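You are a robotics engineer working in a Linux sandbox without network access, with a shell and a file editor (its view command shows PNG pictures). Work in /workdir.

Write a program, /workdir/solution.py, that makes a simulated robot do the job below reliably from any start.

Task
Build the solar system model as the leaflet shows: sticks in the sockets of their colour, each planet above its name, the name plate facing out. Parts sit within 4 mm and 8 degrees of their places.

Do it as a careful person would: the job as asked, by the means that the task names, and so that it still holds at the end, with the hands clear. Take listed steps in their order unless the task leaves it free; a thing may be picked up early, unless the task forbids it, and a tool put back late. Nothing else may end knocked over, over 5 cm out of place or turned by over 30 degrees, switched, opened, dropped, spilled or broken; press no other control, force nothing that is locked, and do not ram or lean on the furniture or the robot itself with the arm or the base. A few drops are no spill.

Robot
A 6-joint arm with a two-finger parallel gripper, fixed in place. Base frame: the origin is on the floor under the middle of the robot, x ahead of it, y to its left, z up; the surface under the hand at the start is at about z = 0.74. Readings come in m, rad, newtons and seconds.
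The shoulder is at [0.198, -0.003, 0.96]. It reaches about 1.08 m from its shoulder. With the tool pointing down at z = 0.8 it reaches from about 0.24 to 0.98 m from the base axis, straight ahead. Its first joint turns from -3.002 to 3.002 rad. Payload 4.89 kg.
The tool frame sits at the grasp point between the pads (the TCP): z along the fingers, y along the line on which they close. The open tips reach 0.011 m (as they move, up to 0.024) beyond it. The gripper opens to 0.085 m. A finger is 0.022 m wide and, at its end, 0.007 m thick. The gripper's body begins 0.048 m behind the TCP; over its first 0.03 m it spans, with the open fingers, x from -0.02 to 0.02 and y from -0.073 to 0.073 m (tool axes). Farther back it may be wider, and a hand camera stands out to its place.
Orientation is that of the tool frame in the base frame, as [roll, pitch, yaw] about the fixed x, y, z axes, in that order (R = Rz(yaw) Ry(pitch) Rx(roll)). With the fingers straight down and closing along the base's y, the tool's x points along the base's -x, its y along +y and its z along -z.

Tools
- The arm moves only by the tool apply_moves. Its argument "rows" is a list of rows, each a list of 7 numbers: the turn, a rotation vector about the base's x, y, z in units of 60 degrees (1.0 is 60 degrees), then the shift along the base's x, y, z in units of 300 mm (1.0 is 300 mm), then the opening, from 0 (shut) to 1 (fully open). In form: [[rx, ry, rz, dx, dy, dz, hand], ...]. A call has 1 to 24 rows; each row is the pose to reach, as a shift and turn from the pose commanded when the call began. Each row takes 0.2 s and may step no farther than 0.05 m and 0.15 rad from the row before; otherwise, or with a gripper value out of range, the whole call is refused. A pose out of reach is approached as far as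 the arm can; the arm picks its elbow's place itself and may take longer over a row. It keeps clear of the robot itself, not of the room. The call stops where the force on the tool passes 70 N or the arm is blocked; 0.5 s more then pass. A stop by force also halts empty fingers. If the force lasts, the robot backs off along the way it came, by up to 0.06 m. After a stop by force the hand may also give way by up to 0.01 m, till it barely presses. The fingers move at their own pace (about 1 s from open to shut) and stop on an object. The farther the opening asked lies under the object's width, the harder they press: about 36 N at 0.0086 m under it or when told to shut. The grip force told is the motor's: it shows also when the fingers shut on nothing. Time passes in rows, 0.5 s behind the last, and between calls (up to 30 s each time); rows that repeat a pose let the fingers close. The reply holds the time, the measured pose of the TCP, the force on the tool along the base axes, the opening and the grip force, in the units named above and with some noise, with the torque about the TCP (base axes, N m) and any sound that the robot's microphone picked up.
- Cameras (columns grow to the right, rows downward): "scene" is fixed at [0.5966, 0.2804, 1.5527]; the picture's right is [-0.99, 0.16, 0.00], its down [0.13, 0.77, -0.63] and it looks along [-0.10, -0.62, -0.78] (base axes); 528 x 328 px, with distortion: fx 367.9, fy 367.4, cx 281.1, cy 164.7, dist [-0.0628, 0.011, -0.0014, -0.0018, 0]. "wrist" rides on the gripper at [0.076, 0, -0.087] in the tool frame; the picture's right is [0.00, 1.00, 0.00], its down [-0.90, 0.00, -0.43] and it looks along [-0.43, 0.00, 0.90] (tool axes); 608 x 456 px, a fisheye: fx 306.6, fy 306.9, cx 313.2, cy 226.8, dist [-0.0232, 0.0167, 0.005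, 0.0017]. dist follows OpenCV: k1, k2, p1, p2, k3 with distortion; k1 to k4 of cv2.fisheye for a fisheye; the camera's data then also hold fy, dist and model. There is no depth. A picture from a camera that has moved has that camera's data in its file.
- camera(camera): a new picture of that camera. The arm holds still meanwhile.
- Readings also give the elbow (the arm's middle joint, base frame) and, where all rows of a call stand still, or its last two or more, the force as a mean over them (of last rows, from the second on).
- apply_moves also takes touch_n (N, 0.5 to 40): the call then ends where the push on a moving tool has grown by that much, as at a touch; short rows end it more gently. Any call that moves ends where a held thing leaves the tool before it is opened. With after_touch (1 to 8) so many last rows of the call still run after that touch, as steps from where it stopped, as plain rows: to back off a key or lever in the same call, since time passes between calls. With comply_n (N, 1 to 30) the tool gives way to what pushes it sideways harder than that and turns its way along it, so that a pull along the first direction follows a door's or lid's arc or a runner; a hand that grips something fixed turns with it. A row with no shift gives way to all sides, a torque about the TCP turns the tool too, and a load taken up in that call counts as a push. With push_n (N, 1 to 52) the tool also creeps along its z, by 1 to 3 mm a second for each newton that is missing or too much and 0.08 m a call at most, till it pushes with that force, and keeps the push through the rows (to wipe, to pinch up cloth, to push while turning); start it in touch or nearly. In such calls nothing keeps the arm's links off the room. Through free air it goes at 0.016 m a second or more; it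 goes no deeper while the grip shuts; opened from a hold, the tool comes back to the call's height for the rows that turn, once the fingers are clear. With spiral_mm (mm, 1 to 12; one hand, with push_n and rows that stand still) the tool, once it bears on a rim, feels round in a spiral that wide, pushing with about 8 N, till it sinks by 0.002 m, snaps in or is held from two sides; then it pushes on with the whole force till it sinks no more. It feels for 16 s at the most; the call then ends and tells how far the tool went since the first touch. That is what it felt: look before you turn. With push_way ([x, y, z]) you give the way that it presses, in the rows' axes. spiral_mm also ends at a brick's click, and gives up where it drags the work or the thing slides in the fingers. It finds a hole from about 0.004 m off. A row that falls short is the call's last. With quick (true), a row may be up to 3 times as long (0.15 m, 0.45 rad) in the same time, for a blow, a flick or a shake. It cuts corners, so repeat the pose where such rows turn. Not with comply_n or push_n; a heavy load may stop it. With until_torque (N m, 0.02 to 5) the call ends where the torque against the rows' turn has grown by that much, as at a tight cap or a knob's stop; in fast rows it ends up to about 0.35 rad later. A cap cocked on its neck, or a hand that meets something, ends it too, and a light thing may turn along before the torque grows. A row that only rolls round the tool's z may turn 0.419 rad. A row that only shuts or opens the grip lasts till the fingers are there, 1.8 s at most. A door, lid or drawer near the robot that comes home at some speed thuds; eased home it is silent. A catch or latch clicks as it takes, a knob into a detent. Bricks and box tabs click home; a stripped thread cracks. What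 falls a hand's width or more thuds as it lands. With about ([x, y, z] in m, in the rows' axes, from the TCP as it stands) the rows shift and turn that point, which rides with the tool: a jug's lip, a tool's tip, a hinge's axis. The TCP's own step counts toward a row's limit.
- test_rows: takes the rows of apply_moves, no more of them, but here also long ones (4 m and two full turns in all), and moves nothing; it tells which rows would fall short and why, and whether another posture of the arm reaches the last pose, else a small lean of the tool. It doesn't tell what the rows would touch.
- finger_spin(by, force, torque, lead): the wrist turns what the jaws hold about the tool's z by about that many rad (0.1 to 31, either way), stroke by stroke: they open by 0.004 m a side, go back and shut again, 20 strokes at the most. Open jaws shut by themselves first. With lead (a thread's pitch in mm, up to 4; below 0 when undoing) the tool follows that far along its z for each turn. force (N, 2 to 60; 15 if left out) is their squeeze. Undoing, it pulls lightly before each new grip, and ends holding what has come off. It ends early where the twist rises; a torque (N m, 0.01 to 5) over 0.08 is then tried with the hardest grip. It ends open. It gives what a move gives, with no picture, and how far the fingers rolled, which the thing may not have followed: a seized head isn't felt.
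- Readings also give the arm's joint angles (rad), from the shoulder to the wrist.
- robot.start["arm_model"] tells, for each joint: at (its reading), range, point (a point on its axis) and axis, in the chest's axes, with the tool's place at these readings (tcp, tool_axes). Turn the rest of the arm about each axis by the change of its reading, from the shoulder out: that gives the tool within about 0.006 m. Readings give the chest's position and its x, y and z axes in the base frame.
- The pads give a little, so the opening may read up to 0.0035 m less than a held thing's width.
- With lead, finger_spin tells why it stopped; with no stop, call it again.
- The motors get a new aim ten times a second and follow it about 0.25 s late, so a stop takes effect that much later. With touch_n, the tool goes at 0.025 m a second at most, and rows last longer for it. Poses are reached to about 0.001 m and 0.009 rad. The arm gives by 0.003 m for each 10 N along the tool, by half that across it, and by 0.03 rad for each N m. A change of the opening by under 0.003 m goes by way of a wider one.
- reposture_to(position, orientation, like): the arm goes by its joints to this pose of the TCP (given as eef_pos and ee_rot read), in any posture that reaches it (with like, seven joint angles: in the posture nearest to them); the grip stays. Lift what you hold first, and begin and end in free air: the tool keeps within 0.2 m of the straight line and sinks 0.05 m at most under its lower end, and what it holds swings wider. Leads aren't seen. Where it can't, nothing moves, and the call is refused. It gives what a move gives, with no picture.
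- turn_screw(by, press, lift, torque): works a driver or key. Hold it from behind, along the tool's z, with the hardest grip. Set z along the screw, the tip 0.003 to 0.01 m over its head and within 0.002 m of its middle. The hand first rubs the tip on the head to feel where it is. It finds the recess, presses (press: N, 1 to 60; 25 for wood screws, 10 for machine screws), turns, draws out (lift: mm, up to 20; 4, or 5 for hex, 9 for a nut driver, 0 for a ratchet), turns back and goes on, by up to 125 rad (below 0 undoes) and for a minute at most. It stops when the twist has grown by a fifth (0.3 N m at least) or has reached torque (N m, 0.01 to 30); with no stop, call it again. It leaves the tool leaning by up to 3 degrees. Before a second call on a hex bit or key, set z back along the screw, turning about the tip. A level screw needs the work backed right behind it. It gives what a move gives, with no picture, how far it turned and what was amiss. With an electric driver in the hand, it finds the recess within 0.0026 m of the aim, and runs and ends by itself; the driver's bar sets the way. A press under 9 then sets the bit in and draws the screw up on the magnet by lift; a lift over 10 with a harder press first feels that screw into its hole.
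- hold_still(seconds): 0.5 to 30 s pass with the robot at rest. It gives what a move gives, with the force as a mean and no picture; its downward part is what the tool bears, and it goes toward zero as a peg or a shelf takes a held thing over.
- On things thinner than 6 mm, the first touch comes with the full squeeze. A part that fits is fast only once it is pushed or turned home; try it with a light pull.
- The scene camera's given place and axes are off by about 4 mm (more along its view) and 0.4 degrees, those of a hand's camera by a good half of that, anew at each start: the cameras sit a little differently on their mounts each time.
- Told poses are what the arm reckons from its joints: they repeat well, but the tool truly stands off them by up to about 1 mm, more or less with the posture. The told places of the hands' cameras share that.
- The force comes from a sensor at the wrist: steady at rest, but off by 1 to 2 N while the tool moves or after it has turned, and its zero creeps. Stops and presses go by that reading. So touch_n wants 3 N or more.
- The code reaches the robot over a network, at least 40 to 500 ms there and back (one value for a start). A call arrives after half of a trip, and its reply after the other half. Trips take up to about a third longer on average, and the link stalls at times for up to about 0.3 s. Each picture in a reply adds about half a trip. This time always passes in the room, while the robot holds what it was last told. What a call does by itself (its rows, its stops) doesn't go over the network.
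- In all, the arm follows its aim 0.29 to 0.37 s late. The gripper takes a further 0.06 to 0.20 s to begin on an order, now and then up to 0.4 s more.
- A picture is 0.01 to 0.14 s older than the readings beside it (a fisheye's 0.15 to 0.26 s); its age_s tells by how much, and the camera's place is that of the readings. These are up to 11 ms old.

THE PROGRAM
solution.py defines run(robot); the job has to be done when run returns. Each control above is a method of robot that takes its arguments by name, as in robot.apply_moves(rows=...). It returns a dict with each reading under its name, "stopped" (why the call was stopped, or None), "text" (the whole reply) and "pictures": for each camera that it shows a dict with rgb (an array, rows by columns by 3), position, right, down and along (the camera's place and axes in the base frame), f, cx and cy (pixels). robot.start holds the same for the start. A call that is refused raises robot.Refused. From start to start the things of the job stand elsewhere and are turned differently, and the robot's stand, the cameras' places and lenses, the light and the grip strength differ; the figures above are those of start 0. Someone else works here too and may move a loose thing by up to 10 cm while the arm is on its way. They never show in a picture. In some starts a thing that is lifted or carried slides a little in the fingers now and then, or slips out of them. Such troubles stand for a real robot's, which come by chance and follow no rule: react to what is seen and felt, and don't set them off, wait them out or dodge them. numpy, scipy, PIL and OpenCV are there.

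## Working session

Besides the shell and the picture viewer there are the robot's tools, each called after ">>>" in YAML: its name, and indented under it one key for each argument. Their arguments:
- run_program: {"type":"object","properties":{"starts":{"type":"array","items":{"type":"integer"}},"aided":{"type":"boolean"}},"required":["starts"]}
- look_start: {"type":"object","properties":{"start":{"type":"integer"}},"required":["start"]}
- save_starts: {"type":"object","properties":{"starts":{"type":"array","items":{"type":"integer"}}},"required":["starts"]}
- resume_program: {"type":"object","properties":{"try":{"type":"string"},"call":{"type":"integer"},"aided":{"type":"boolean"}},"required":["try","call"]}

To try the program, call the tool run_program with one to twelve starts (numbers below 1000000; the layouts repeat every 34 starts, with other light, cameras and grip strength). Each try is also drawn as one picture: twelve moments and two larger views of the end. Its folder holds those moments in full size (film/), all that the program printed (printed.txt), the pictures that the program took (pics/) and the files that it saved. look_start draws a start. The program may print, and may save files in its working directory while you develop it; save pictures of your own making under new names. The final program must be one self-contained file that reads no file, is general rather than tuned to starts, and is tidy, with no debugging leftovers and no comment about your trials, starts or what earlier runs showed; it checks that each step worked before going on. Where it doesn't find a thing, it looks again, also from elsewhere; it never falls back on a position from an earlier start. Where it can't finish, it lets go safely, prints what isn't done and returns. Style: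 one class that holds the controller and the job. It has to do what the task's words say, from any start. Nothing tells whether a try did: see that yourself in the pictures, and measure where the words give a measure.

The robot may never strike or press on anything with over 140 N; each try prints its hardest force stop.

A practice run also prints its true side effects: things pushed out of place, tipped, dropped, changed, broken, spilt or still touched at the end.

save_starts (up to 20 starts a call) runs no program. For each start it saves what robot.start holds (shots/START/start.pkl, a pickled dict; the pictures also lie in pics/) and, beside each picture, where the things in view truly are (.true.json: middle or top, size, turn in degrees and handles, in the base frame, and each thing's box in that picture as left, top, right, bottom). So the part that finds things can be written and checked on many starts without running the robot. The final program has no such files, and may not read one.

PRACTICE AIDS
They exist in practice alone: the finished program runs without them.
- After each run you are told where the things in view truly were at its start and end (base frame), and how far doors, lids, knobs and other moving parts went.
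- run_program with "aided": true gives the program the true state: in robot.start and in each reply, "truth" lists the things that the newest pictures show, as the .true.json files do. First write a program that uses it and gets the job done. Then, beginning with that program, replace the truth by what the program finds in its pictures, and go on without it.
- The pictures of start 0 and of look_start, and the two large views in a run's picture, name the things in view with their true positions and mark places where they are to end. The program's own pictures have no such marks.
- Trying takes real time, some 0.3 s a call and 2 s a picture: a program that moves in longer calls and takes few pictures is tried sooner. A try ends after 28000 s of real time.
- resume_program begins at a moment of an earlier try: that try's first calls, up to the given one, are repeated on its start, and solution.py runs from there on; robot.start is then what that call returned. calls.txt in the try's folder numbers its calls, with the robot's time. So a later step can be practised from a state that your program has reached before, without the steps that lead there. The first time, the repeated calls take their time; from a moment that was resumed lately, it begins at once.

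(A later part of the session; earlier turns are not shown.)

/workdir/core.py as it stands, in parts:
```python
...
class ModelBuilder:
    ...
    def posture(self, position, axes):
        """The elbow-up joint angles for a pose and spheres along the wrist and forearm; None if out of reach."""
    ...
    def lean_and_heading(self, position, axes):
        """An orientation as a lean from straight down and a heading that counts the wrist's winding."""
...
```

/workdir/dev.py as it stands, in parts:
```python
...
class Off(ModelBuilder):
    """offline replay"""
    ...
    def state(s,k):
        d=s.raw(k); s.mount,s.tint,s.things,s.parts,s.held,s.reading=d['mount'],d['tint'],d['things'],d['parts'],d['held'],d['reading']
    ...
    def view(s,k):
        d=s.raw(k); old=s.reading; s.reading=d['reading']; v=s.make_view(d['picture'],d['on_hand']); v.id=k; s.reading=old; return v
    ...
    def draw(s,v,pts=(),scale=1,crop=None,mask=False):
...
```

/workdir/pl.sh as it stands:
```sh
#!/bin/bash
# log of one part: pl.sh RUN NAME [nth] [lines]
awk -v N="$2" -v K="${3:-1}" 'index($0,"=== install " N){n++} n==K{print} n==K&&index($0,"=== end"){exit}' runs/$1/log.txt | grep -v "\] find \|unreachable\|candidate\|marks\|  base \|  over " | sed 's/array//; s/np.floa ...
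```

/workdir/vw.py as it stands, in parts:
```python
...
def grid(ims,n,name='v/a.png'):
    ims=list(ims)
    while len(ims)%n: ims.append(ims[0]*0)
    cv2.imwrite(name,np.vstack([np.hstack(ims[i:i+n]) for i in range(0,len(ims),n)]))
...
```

```bash
cd /workdir && grep -n -B12 -A22 "=== install Mercury" runs/024_start107/log.txt | sed 's/array//; s/np.float64//; s/  */ /g' | cut -c1-170 | head -50; grep -c unreachable runs/024_start107/log.txt;  tail -25 runs/024_start107/log.txt | sed 's/array//; s/np.float64//; s/  */ /g' | cut -c1-170
```

```text
144-[371s v43] hover [ 0.5674 -0.1755 0.7585] [-0.0004 0.0002 -0. ] [0. 0. 1.] 0.8750 0.6181
145-[371s v43] joint [-0.0001 0. -0.0001] 0.9217 0.9375 0.6192
146-[376s v43] at grip [-0.0008 -0.0001 0.0003] [0.4, -0.2, 0.4]
147-[377s v43] shut 0.0248 [0.6, -0.3, 0.3]
148-[385s v43] seat Mars [0.3301 0.1445 0.8238] (([-0.0873, -0.1511, 0. ]), (-0.5235987755982996)) room 0.0080
149-[385s v44] held [-0.0001 -0.0003 -0.0001] [ 0. -0. 0.] 0.9000 0.3644 | 1.2644 1.2683
150-[385s v44] base [ 0.0001 -0.0002 0.0007 -0. ] 0.9306
151-[385s v44] support [-0.0002 -0.0001 -0. ] [0.0025 0.0017 1. ] 0.8763 0.2356
152-[389s v44] over [0.0001 0.0003 0.0022] [-0.0058 -0.003 0.0011]
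153-[392s v44] touch [ 0.0004 -0. -0.0009] [-0.3, -0.1, 1.7]
154-[397s v45] check Mars [-0.0003 0.0004 -0.0001] [0. 0. 1.] 0.8333 0.5978
155-[397s v45] === end Mars True real 297
156:[397s v45] === install Mercury
157-[406s v46] marks 0.0136 [ 0.8441 -0.2849 -0.4543] 0.0000 [0.0258 0. 0.9997] 0.0000 [0. 0. 1.]
158-[406s v46] refit Mercury 1 [ 0.9471 -0.3894 0.75 ] [0. 0. 1.] False 0.3614 0.0069
159-[406s v50] unreachable [0.4631 0.4443 1.07 ]
160-[406s v51] find base [ 0.2333 -0.0011 3.8702 0. ] 0.0000 0.0000
161-[406s v51] find rack [0.2771 0.2553 3.8964 0. ] 0.0000 0.0000
162-[406s v51] find tray [ 0.612 -0.042 4.2884 0. ] 0.0007 0.6482
163-[406s v51] candidate Mercury [ 0.8366 -0.0106 0.7513] 0.6482 0.6602 0.5179 0.7698
164-[406s v51] candidate Mercury [ 0.767 -0.0145 0.7513] 0.3493 0.4952 0.3008 0.3220
165-[406s v51] candidate Mercury [ 0.8023 -0.0133 0.7513] 0.3231 0.4749 0.2830 0.2878
166-[406s v51] candidate Venus [ 0.814 -0.0332 0.7535] 0.1292 0.5406 0.0025 0.0712
167-[406s v51] candidate Venus [ 0.7657 -0.0265 0.754 ] 0.1255 0.5203 0.0127 0.0719
168-[406s v51] candidate Jupiter [ 0.7832 -0.0272 0.7646] 0.1347 0.4945 0.0083 0.0707
169-[406s v51] candidate Mercury [ 0.8366 -0.0106 0.7513] 0.6482 0.6602 0.5179 0.7698
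170-[406s v51] candidate Mercury [ 0.767 -0.0145 0.7513] 0.3493 0.4952 0.3008 0.3220
171-[406s v51] candidate Mercury [ 0.8023 -0.0133 0.7513] 0.3231 0.4749 0.2830 0.2878
172-[419s v52] marks 0.0131 [ 0.0748 -0.7112 -0.699 ] 0.0000 [0.0258 0. 0.9997] 0.0000 [0. 0. 1.]
173-[419s v52] refit Mercury 1 [ 0.8367 -0.0058 0.753 ] [0. 0. 1.] False 0.3515 0.3477
174-[423s v53] marks 0.0369 [-0.34 0.7353 -0.5863] 0.0000 [0.0258 0. 0.9997] 0.0000 [0. 0. 1.]
175-[423s v53] refit Mercury 2 [ 0.8387 -0.0055 0.7527] [0. 0. 1.] False 0.3803 0.2520
176-[427s v54] marks 0.0287 [-0.2916 0.7258 -0.623 ] 0.0000 [0.0258 0. 0.9997] 0.0000 [0. 0. 1.]
177-[427s v54] refit Mercury 3 [ 0.8374 -0.0051 0.7522] [0. 0. 1.] False 0.3374 0.2004
178-[427s v59] find base [ 0.5801 0.1575 4.2214 -0. ] 0.0029 0.2789
--
522-[1057s v171] check Neptune [ 0.0002 0.0002 -0.0007] [0. 0. 1.] 0.8542 0.8047
523-[1057s v171] check Jupiter [ 0.0006 0.0009 -0.0003] [0. 0. 1.] 0.8119 0.5753
524-[1057s v171] check Saturn [-0. -0. -0.0005] [-0. -0. 1.] 0.5935 0.5051
525-[1057s v171] check Venus [-0.0004 -0.0005 -0.0006] [0. 0. 1.] 0.9263 0.7496
526-[1057s v171] check Earth [-0.0008 0.0018 -0.0003] [0. 0. 1.] 0.2497 0.0108
527-[1068s v172] check Earth [ 0.0028 -0.0019 0.0001] [0. 0. 1.] 0.3824 -0.0028
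528-[1076s v173] check Earth [-0. 0.0001 0. ] [0. 0. 1.] 0.3529 -0.0014
529-[1081s v174] check Earth [ 0.0002 -0.0014 0. ] [0. 0. 1.] 0.2820 0.0182
530-[1081s v174] check Mercury [-0.0023 -0.0019 0.0001] [0. 0. 1.] 0.3518 0.0287
531-[1081s v174] check Mars [-0.0001 -0.0001 -0.0006] [0. 0. 1.] 0.8854 0.8201
532-[1081s v174] check yellow stick of Earth [ 0. -0.0003 -0.0001] [ 0.0022 -0.0012 1. ] 0.8349 0.7278
533-[1081s v174] check red stick of Mercury [ 0. -0.0004 -0.0001] [-0.0011 -0.002 1. ] 0.8155 0.4011
534:[1081s v174] === install Mercury
535-[1088s v175] marks 1.4173 [ 0.344 0.0497 -0.9377] 0.0000 [0.0258 0. 0.9997] 0.0000 [0. 0. 1.]
48
[1218s v185] marks 0.3911 [0.8832 0.2568 0.3923] 0.0000 [0.0258 0. 0.9997] 0.0000 [0. 0. 1.]
[1218s v185] refit Mercury 5 [0.4631 0.6111 0.7487] [0. 0. 1.] False 0.8718 0.5407
[1252s v185] grip Mercury [0.4631 0.6111 0.7655] (([0., 0., 0.]), (0.26179938779914946)) room 0.0400 gap 0.0340 direct False [ 0. 0. -1.]
[1252s v186] hover [0.4636 0.6113 0.7487] [ 0.0005 0.0002 -0. ] [0. 0. 1.] 0.7955 0.6566
[1252s v186] joint [0.0001 0. 0.0001] 0.8198 0.8125 0.6621
[1257s v186] at grip [ 0.0005 0.0003 -0.0001] [-0.1, -0.1, 0.5]
[1259s v186] shut 0.0207 [-0.3, -0.1, 0.5]
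[1293s v186] set down Mercury False [0.4666 0.6103 0.7676] (([0., 0., 0.]), (0.3490658503988658)) 0.0400 [0. 0. 1.]
[1298s v186] down [ 0.0001 -0.0004 -0.0022] [-0.2, 0.4, -0.3] True
[1305s v187] marks 0.0905 [ 0.6985 0.3544 -0.6217] 0.0000 [0.0258 0. 0.9997] 0.0000 [0. 0. 1.]
[1305s v187] refit Mercury 1 [0.4659 0.6091 0.7498] [0. 0. 1.] False 0.7917 0.7323
[1308s v188] marks 0.3313 [0.8916 0.181 0.415 ] 0.0000 [0.0258 0. 0.9997] 0.0000 [0. 0. 1.]
[1308s v188] refit Mercury 2 [0.466 0.6093 0.7487] [0. 0. 1.] False 0.8286 0.6402
[1313s v189] marks 0.3387 [0.8916 0.181 0.415 ] 0.0000 [0.0258 0. 0.9997] 0.0000 [0. 0. 1.]
[1313s v189] refit Mercury 3 [0.466 0.6093 0.7486] [0. 0. 1.] False 0.8162 0.6380
[1319s v190] marks 0.3382 [0.8916 0.181 0.415 ] 0.0000 [0.0258 0. 0.9997] 0.0000 [0. 0. 1.]
[1319s v190] refit Mercury 4 [0.466 0.6092 0.7486] [0. 0. 1.] False 0.8646 0.6270
[1330s v191] marks 0.3353 [0.8916 0.181 0.415 ] 0.0000 [0.0258 0. 0.9997] 0.0000 [0. 0. 1.]
[1330s v191] refit Mercury 5 [0.4661 0.6093 0.7486] [0. 0. 1.] False 0.8773 0.5540
[1364s v191] grip Mercury [0.4661 0.6093 0.7655] (([0., 0., 0.]), (-0.7853981633974485)) room 0.0400 gap 0.0340 direct False [ 0. 0. -1.]
[1364s v192] hover [0.4662 0.6093 0.7486] [ 0. 0.0001 -0. ] [0. 0. 1.] 0.8750 0.6744
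[1364s v192] joint [ 0. 0. -0.] 0.8601 0.8750 0.6735
[1369s v192] at grip [ 0.0008 0.0001 -0. ] [0.4, -0.3, 0.7]
[1370s v192] shut 0.0212 [0.4, -0.3, 0.8]
[1372s v192] ABORT part cap
```

```bash
cd /workdir && ./pl.sh 024_start122 "Sun" 1 400 | grep -v "refit\|joint\|at grip\|push" | cut -c1-150 | awk '/touch/{n++; if(n%11>3||n%11==0) next} {print}' | head -70
```

```text
[844s v107] === install Sun
[856s v109] grip Sun [ 0.5597 -0.0936 0.7803] (([0., 0., 0.]), (0.0)) room 0.0238 gap 0.0680 direct True [ 0. 0. -1.]
[856s v110] hover [ 0.5597 -0.0941 0.7783] [-0. -0.0005 -0. ] [0. 0. 1.] 0.8542 0.5777
[863s v110] shut 0.0548 [-0.2, 0.2, 0.7]
[868s v110] reply ['stopped in row 9: the held thing left the tool; the commanded pose is now the measured one']
[868s v110] lost Sun [0.4966 0.0343 0.8635]
[943s v123] grip Sun [0.5072 0.069 0.7687] (([0., 0., 0.]), (2.0943951023931953)) room 0.0131 gap 0.0680 direct True [ 0. 0. -1.]
[943s v124] hover [0.5074 0.0689 0.7667] [ 0.0002 -0.0001 0. ] [0. 0. 1.] 0.9583 0.5408
[951s v124] shut 0.0548 [0.0, 0.3, 0.1]
[956s v124] seat Sun [0.4163 0.2031 0.9006] (([0., 0., 0.]), (2.0943951023931953)) room 0.0213
[956s v125] held [0.0001 0.0006 0.0004] [ 0. -0. 0.] 0.9375 0.3204 | 1.2579 1.1769
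[956s v125] support [ 0.0003 -0.0002 0. ] [ 0.0009 -0.0023 1. ] 0.7769 0.5413
[963s v125] touch [0.0005 0. 0.0156] [0.2, 0.2, 0.6]
[969s v125] touch [ 0.0013 -0.0014 0.0156] [-0.5, -0.4, 0.8]
[975s v125] touch [-0.0002 0.0024 0.0157] [0.2, 0.5, 1.0]
[1032s v125] seat Sun [0.4168 0.2034 0.901 ] (([-0., 0., 0.]), (2.0943951023931975)) room 0.0213
[1032s v126] held [ 0.0002 -0.0001 -0.0002] [ 0. 0. -0.] 0.9375 0.3369 | 1.2744 1.2768
[1032s v126] support [ 0.0002 -0.0004 -0. ] [ 0.0001 -0.0077 1. ] 0.8261 0.4777
[1038s v126] touch [-0.0003 -0. 0.0156] [0.0, 0.1, 0.1]
[1044s v126] touch [ 0.0018 -0.0013 0.0159] [0.2, 0.1, 0.8]
[1050s v126] touch [-0.0012 0.0023 0.0159] [-0.2, 0.3, 0.8]
[1111s v126] set down Sun False [ 0.6689 -0.0236 0.7702] (([0., 0., 0.]), (2.0943951023931953)) 0.0299 [0. 0. 1.]
[1115s v126] down [ 0.0001 -0.0003 -0.0015] [0.0, -0.1, 0.4] False
[1162s v131] grip Sun [ 0.6697 -0.0242 0.7686] (([-0.1211, 0.1257, 0. ]), (-2.3747561727272375)) room 0.0165 gap 0.0680 direct False [ 0.829 -0. -0.55
[1162s v132] hover [ 0.6699 -0.0243 0.7666] [ 0.0004 0.0002 -0. ] [0.6563 0.6323 0.4117] 0.9583 0.3404
[1169s v132] shut 0.0545 [0.0, -0.2, -0.4]
[1173s v132] reply ['stopped in row 7: the held thing left the tool; the commanded pose is now the measured one']
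[1173s v132] lost Sun [ 0.6698 -0.0242 0.8876]
[1248s v145] grip Sun [ 0.6579 -0.0013 0.7685] (([0., 0., 0.]), (-0.7853981633974486)) room 0.0119 gap 0.0680 direct True [ 0. 0. -1.]
[1248s v146] hover [ 0.6582 -0.001 0.7664] [ 0.0004 0.0003 -0. ] [0. 0. 1.] 0.8958 0.3231
[1255s v146] shut 0.0548 [0.5, 0.5, 0.4]
[1261s v146] seat Sun [0.4169 0.2024 0.9007] (([0., 0., 0.]), (-0.7853981633974485)) room 0.0214
[1261s v147] held [-0. 0.0006 0.0002] [-0. -0. 0.] 0.8788 0.2163 | 1.0951 1.0979
[1261s v147] support [-0.0001 0.0008 0. ] [-0.002 -0.0007 1. ] 0.8085 0.5616
[1267s v147] touch [0.0011 0.0004 0.0156] [-0.2, 0.1, 0.3]
[1274s v147] touch [-0.0011 0.001 0.0159] [0.1, 0.0, 0.2]
[1280s v147] touch [ 0.0017 -0.0015 0.0157] [0.1, 0.1, 0.4]
[1336s v147] seat Sun [0.4164 0.2019 0.9008] (([-0., 0., 0.]), (-0.7853981633974509)) room 0.0203
[1336s v148] held [-0. -0.0002 -0.0002] [ 0. 0. -0.] 1.0000 0.2652 | 1.2652 1.2671
[1336s v148] support [-0. -0.0003 0. ] [-0.0017 -0.0039 1. ] 0.7447 0.5404
[1343s v148] touch [-0.0003 -0.0005 0.0159] [0.1, -0.3, 0.2]
[1349s v148] touch [-0.0008 0.0017 0.0159] [-0.3, 0.4, 1.1]
[1355s v148] touch [ 0.002 -0.0013 0.0157] [0.3, -0.4, 0.8]
[1415s v148] set down Sun False [ 0.6689 -0.0251 0.77 ] (([0., 0., 0.]), (-0.6981317007977323)) 0.0330 [-0. -0. 1.]
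[1419s v148] down [ 0.0006 0.0004 -0.0013] [0.4, 0.1, 0.0] False
[1433s v150] grip Sun [ 0.6685 -0.0239 0.7685] (([0., 0., 0.]), (-0.8764571732696674)) room 0.0304 gap 0.0680 direct False [-0.4695 0. -0.8829]
[1433s v151] hover [ 0.6685 -0.0241 0.7664] [ 0.0001 -0.0002 -0. ] [ 0.1677 -0.9728 -0.1597] 0.8958 0.3317
[1440s v151] shut 0.0548 [0.1, 0.3, 0.6]
[1450s v151] set down Sun True [0.5159 0.4781 0.7951] (([-0.3141, -0.3744, 0. ]), (-0.6981317007977319)) 0.0190 [ 0.8298 -0.4936 0.2604]
[1454s v151] down [-0.0001 -0.0004 -0.0013] [0.1, -0.3, 0.0] False
[1485s v156] grip Sun [0.5178 0.4776 0.7944] (([0.087 , 0.0062, 0. ]), (1.6422112715887622)) room 0.0154 gap 0.0680 direct False [ 0.866 -0. -0.5 ]
[1485s v157] hover [0.5174 0.4775 0.7924] [-0.0004 -0.0003 -0. ] [ 0.0646 -0.9029 0.425 ] 0.8125 0.4421
[1492s v157] shut 0.0555 [-0.1, 0.0, 0.0]
[1498s v157] set down Sun False [0.4079 0.6572 0.7699] (([-0.9069, -0.5236, 0. ]), (2.0943951023931953)) 0.0344 [ 0.0026 -0. 1. ]
[1502s v157] down [ 0.0001 0.0005 -0.001 ] [0.4, 0.1, 0.3] False
[1536s v162] grip Sun [0.4052 0.6541 0.7686] (([0., 0., 0.]), (0.26179938779914946)) room 0.0217 gap 0.0680 direct True [ 0. 0. -1.]
[1536s v163] hover [0.4045 0.6546 0.7666] [-0.0007 0.0005 -0. ] [0. 0. 1.] 0.9375 0.3637
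[1543s v163] shut 0.0532 [0.2, 0.3, 0.5]
[1550s v163] seat Sun [0.4173 0.2029 0.9011] (([0., 0., 0.]), (0.2617993877991494)) room 0.0215
[1550s v164] held [-0. 0.0004 -0.0004] [-0. 0. 0.] 0.8667 0.1017 | 0.9684 1.0421
[1550s v164] support [-0.0003 -0.0003 0. ] [-0.004 -0.0061 1. ] 0.7928 0.5054
[1558s v164] touch [ 0.0005 -0.0001 0.0001] [-0.3, 0.1, 0.6]
[1563s v165] check Sun [ 0.0002 -0.0003 0.0001] [0. 0. 1.] 0.9792 0.4364
[1563s v165] === end Sun True real 1202
```

```bash
cd /workdir && grep "v1[12][0-9]\]\|v14[0-9]\]" runs/024_start122/log.txt | grep "refit Sun\|marks" | sed 's/  */ /g' | cut -c1-110 | head -26; echo; grep "v13\].*candidate" runs/024_start107/log.txt | grep "Mercury\|Earth" | sed 's/  */ /g'; grep "v13\].*candidate" runs/023_start107/log.txt | grep "Mercury" | sed 's/  */ /g'; ./pl.sh 024_start107 Venus 1 100 | grep -v "refit\|joint" | cut -c1-140 | head -20; grep "clear away" runs/024_start107/log.txt; cat > t22.py <<'E'
from dev import *
import vw
o=Off('024_start107'); ims=[]
for k in (46,53):
    o.state(k); ims.append(o.draw(o.view(k))); print(o.position,o.lean_and_heading(o.position,o.axes),o.reading['joint angles'],o.posture(o.position,o.axes) is not None)
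o=Off('024_start122')
for k in (120,121,122,123):
    o.state(k); ims.append(cv2.resize(o.draw(o.view(k),[],2,(np.array([.507,.069,.767]),456)),(608,456)))
vw.grid([cv2.resize(i,None,fx=.7,fy=.7) for i in ims],3)
E
python3 t22.py
```

```text
[913s v119] marks 0.4970 [-0.1244 -0.4256 -0.8963] 0.0000 [ 0.3271 -0.313 0.8917] 0.0000 [0. 0. 1.]
[913s v119] refit Sun 1 [0.5071 0.0687 0.7674] [0. 0. 1.] False 0.9583 0.5043
[916s v120] marks 0.4985 [-0.1244 -0.4256 -0.8963] 0.0007 [-0.344 -0.0497 0.9377] 0.0000 [0. 0. 1.]
[916s v120] refit Sun 2 [0.5071 0.0688 0.7671] [0. 0. 1.] False 0.9062 0.3774
[920s v121] marks 0.3859 [-0.1701 -0.5201 -0.837 ] 0.0013 [-0.3071 -0.003 0.9517] 0.0000 [0. 0. 1.]
[920s v121] refit Sun 3 [0.5072 0.0689 0.7666] [0. 0. 1.] False 0.8681 0.4657
[931s v122] marks 0.3907 [-0.1701 -0.5201 -0.837 ] 0.0019 [-0.9899 0.0815 0.1157] 0.0000 [0. 0. 1.]
[931s v122] refit Sun 4 [0.5072 0.0689 0.7667] [0. 0. 1.] False 0.7931 0.4589
[936s v123] marks 0.3716 [-0.1701 -0.5201 -0.837 ] 0.0009 [-0.1867 -0.8431 -0.5043] 0.0000 [0. 0. 1.]
[936s v123] refit Sun 5 [0.5072 0.069 0.7667] [0. 0. 1.] False 0.8514 0.4563
[1122s v127] marks 0.5893 [ 0.3025 0.1138 -0.9463] 0.0000 [ 0.3873 -0.2822 0.8777] 0.0000 [0. 0. 1.]
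[1122s v127] refit Sun 1 [ 0.6695 -0.0245 0.7668] [0. 0. 1.] False 0.9583 0.3944
[1125s v128] marks 0.5901 [ 0.3025 0.1138 -0.9463] 0.0047 [0.2793 0.289 0.9157] 0.0000 [0. 0. 1.]
[1125s v128] refit Sun 2 [ 0.6695 -0.0245 0.7666] [0.8534 0.2961 0.429 ] False 0.9167 0.3204
[1139s v129] marks 0.5898 [ 0.3025 0.1138 -0.9463] 0.0030 [0.3509 0.2329 0.907 ] 0.0000 [0. 0. 1.]
[1139s v129] refit Sun 3 [ 0.6695 -0.0246 0.7666] [0.8534 0.2961 0.429 ] False 0.8889 0.3029
[1216s v141] marks 0.3577 [ 0.0762 0.0135 -0.997 ] 0.0000 [ 0.328 -0.3705 0.869 ] 0.0000 [0. 0. 1.]
[1216s v141] refit Sun 1 [ 0.6578 -0.0014 0.7668] [0. 0. 1.] False 0.9583 0.3757
[1219s v142] marks 0.3818 [0.9063 0.3931 0.155 ] 0.0000 [ 0.328 -0.3705 0.869 ] 0.0000 [0. 0. 1.]
[1219s v142] refit Sun 2 [ 0.6577 -0.0013 0.7667] [0. 0. 1.] False 0.8750 0.2999
[1224s v143] marks 0.3951 [0.9063 0.3931 0.155 ] 0.0013 [0.3704 0.3598 0.8563] 0.0000 [0. 0. 1.]
[1224s v143] refit Sun 3 [ 0.6576 -0.0015 0.7667] [0. 0. 1.] False 0.8056 0.2813
[1236s v144] marks 0.4886 [-0.089 -0.994 0.0637] 0.0008 [-0.5806 0.0795 0.8103] 0.0000 [0. 0. 1.]
[1236s v144] refit Sun 4 [ 0.6578 -0.0014 0.7665] [0. 0. 1.] False 0.6823 0.3124
[1242s v145] marks 0.4833 [-0.089 -0.994 0.0637] 0.0006 [0.3704 0.3598 0.8563] 0.0000 [0. 0. 1.]
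[1242s v145] refit Sun 5 [ 0.6579 -0.0013 0.7665] [0. 0. 1.] False 0.6667 0.2689

[58s v13] candidate Mercury [ 0.5024 -0.3039 0.7503] 0.3147 0.7083 0.2440 0.3957
[58s v13] candidate Mercury [ 0.6792 -0.0183 0.7508] 0.2682 0.7322 0.4123 0.4983
[58s v13] candidate Mercury [0.7489 0.4586 0.7506] 0.2037 0.5294 0.3501 0.2932
[58s v13] candidate Mercury [ 0.9488 -0.387 0.7503] 0.1987 0.6250 0.6358 0.5215
[58s v13] candidate Earth [ 0.4069 -0.0273 0.7621] 0.4754 0.8854 0.3278 0.7112
[58s v13] candidate Mercury [ 0.5023 -0.3038 0.7502] 0.3306 0.7955 0.2853 0.4899
[58s v13] candidate Mercury [ 0.6908 -0.0184 0.7508] 0.2454 0.2717 0.2998 0.1481
[58s v13] candidate Mercury [0.7227 0.409 0.7505] 0.1827 0.3822 -0.2226 0.0698
[58s v13] candidate Mercury [0.4617 0.7332 0.7505] 0.1807 0.1583 0.1225 0.0480
[442s v108] === install Venus
[665s v122] grip Venus [ 0.4976 -0.179 0.7731] (([0., 0., 0.]), (-0.5235987755982994)) room 0.0131 gap 0.0400 direct True [ 0. 0. -1.]
[665s v123] hover [ 0.4979 -0.1787 0.7601] [0.0003 0.0003 0. ] [0. 0. 1.] 1.0000 0.5863
[670s v123] at grip [-0.0002 -0.0002 -0. ] [0.7, -0.8, 0.5]
[671s v123] shut 0.0276 [0.4, -0.3, 0.7]
[678s v123] seat Venus [0.4306 0.1156 0.8422] (([0., 0., 0.]), (-0.5235987755982994)) room 0.0097
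[678s v124] held [ 0.0001 -0.0002 -0.0003] [0. 0. 0.] 0.8710 0.6729 | 1.5438 1.5466
[678s v124] support [-0.0003 -0.0002 0. ] [-0.0009 -0.0022 1. ] 0.8500 0.5686
[685s v124] touch [ 0.0005 0.0001 -0.001 ] [0.0, -0.2, 1.7]
[690s v125] check Venus [-0.0004 -0.0004 0. ] [0. 0. 1.] 0.9792 0.6968
[690s v125] === end Venus True real 655
[ 0.9077 -0.3871  0.867 ] (array([ 0.0029, -0.25  ,  0.    ]), np.float64(-3.144141217734405)) [-0.611, 1.124, 0.0, 0.607, 1.934, 1.426, 2.548] True
[0.8986 0.0163 0.8345] (array([-0.0381,  0.0936,  0.    ]), np.float64(-2.79041107000143)) [-0.127, 1.052, 0.0, 0.74, 1.705, 1.62, 2.667] True
```

View /workdir/v/a.png

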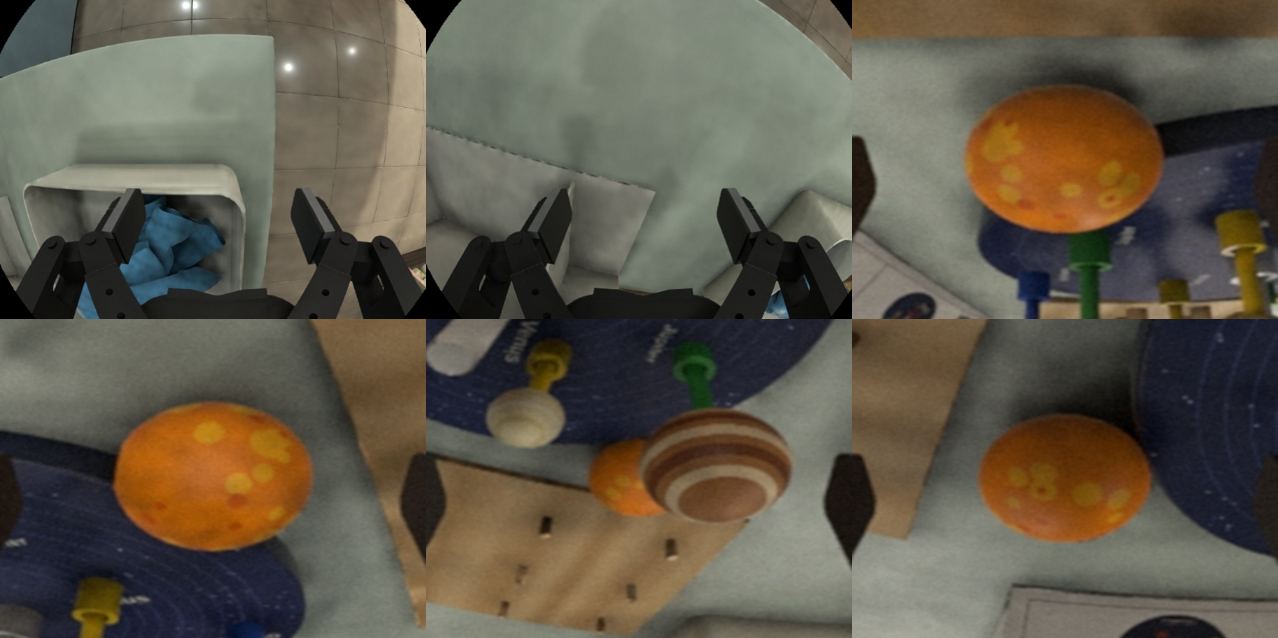

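```bash
cd /workdir && grep "v1[45][0-9]\]" runs/024_start122/log.txt | grep "refit Sun\|marks" | sed 's/  */ /g' | cut -c1-90 | tail -22 | awk '/marks/{m=$4" "$5" "$6" "$7" "$8; next}{print $0,"|",m}' | cut -c1-130; cat > t22.py <<'E'
from dev import *
import vw
o=Off('024_start122'); ims=[]
for k in (142,143,144,145,149,150,127,129,152,153,154,155):
    o.state(k); p=[p for p in o.parts if p.name=='Sun'][0]; ims.append(o.draw(o.view(k),[],2,(p.centre,280)))
vw.grid(ims,4)
E
python3 t22.py; cat t9.py
```

```text
[1236s v144] refit Sun 4 [ 0.6578 -0.0014 0.7665] [0. 0. 1.] False 0.6823 0.3124 | 0.4886 [-0.089 -0.994 0.0637] 0.0008
[1242s v145] refit Sun 5 [ 0.6579 -0.0013 0.7665] [0. 0. 1.] False 0.6667 0.2689 | 0.4833 [-0.089 -0.994 0.0637] 0.0006
[1426s v149] refit Sun 1 [ 0.6684 -0.0237 0.7667] [0. 0. 1.] False 0.8125 0.2965 | 0.4005 [-0.2141 -0.5911 -0.7777] 0.0000
[1428s v150] refit Sun 2 [ 0.6685 -0.0239 0.7665] [ 0.1677 -0.9728 -0.1597] True 0.7292 0. | 0.6865 [ 0.1677 -0.9728 -0.1597]
[1461s v152] refit Sun 1 [0.5177 0.4778 0.7924] [ 0.3194 -0.911 0.2607] False 0.8958 0.519 | 0.3173 [ 0.2241 0.0208 -0.9743]
[1465s v153] refit Sun 2 [0.5179 0.4779 0.7924] [ 0.0646 -0.9029 0.425 ] False 0.8750 0.41 | 0.4291 [ 0.1602 -0.9557 0.247
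[1468s v154] refit Sun 3 [0.5179 0.4778 0.7924] [ 0.0646 -0.9029 0.425 ] False 0.9097 0.41 | 0.4226 [ 0.1602 -0.9557 0.247
[1474s v155] refit Sun 4 [0.5178 0.4778 0.7925] [ 0.0646 -0.9029 0.425 ] False 0.8698 0.38 | 0.4224 [ 0.1602 -0.9557 0.247
[1479s v156] refit Sun 5 [0.5178 0.4778 0.7924] [ 0.0646 -0.9029 0.425 ] False 0.8167 0.39 | 0.4223 [ 0.1602 -0.9557 0.247
[1510s v158] refit Sun 1 [0.405 0.6541 0.7664] [0. 0. 1.] False 0.9167 0.3596 | 0.4309 [ 0.1882 0.2505 -0.9497]
[1513s v159] refit Sun 2 [0.4048 0.6538 0.7668] [0. 0. 1.] False 0.7708 0.2592 | 0.3583 [ 0.3204 0.2324 -0.9183]
from dev import *
import sys
from multiprocessing import Pool
def one(run):
    o,views=surveyed(run); log=[]; o.note=lambda *w: log.append(w)
    t=o.raw(0)['reading'].get('truth',[]); out=[]
    for p in o.parts:
        if p.centre is None:
            log.clear(); o.find_part(p,views,o.things['table'],0.62)
            c=sorted([w for w in log],key=lambda w:-w[-1]); far=[w[-1] for w in c if np.linalg.norm(w[2]-c[0][2])>0.03]
            x=[x for x in t if 'planet' in x['name'] and NAMES.get(x['name'].split()[0])==p.name]
            e=np.linalg.norm(np.array(x[0]['centre'])-p.centre) if x and p.centre is not None else -.001
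            
            if p.name=='Mercury': out.append(str([o.local('table',w[2])[:2].round(2).tolist() for w in c[:3]]))
            out.append(f"{p.name[:3]} e{e*1000:.0f} {c[0][-1]:.2f}/{far[0] if far else 0:.2f}")
    return run+' '+'|'.join(out)
if __name__=='__main__':
    with Pool(2) as P:
        for r in P.map(one,sys.argv[1:]): print(r)
```

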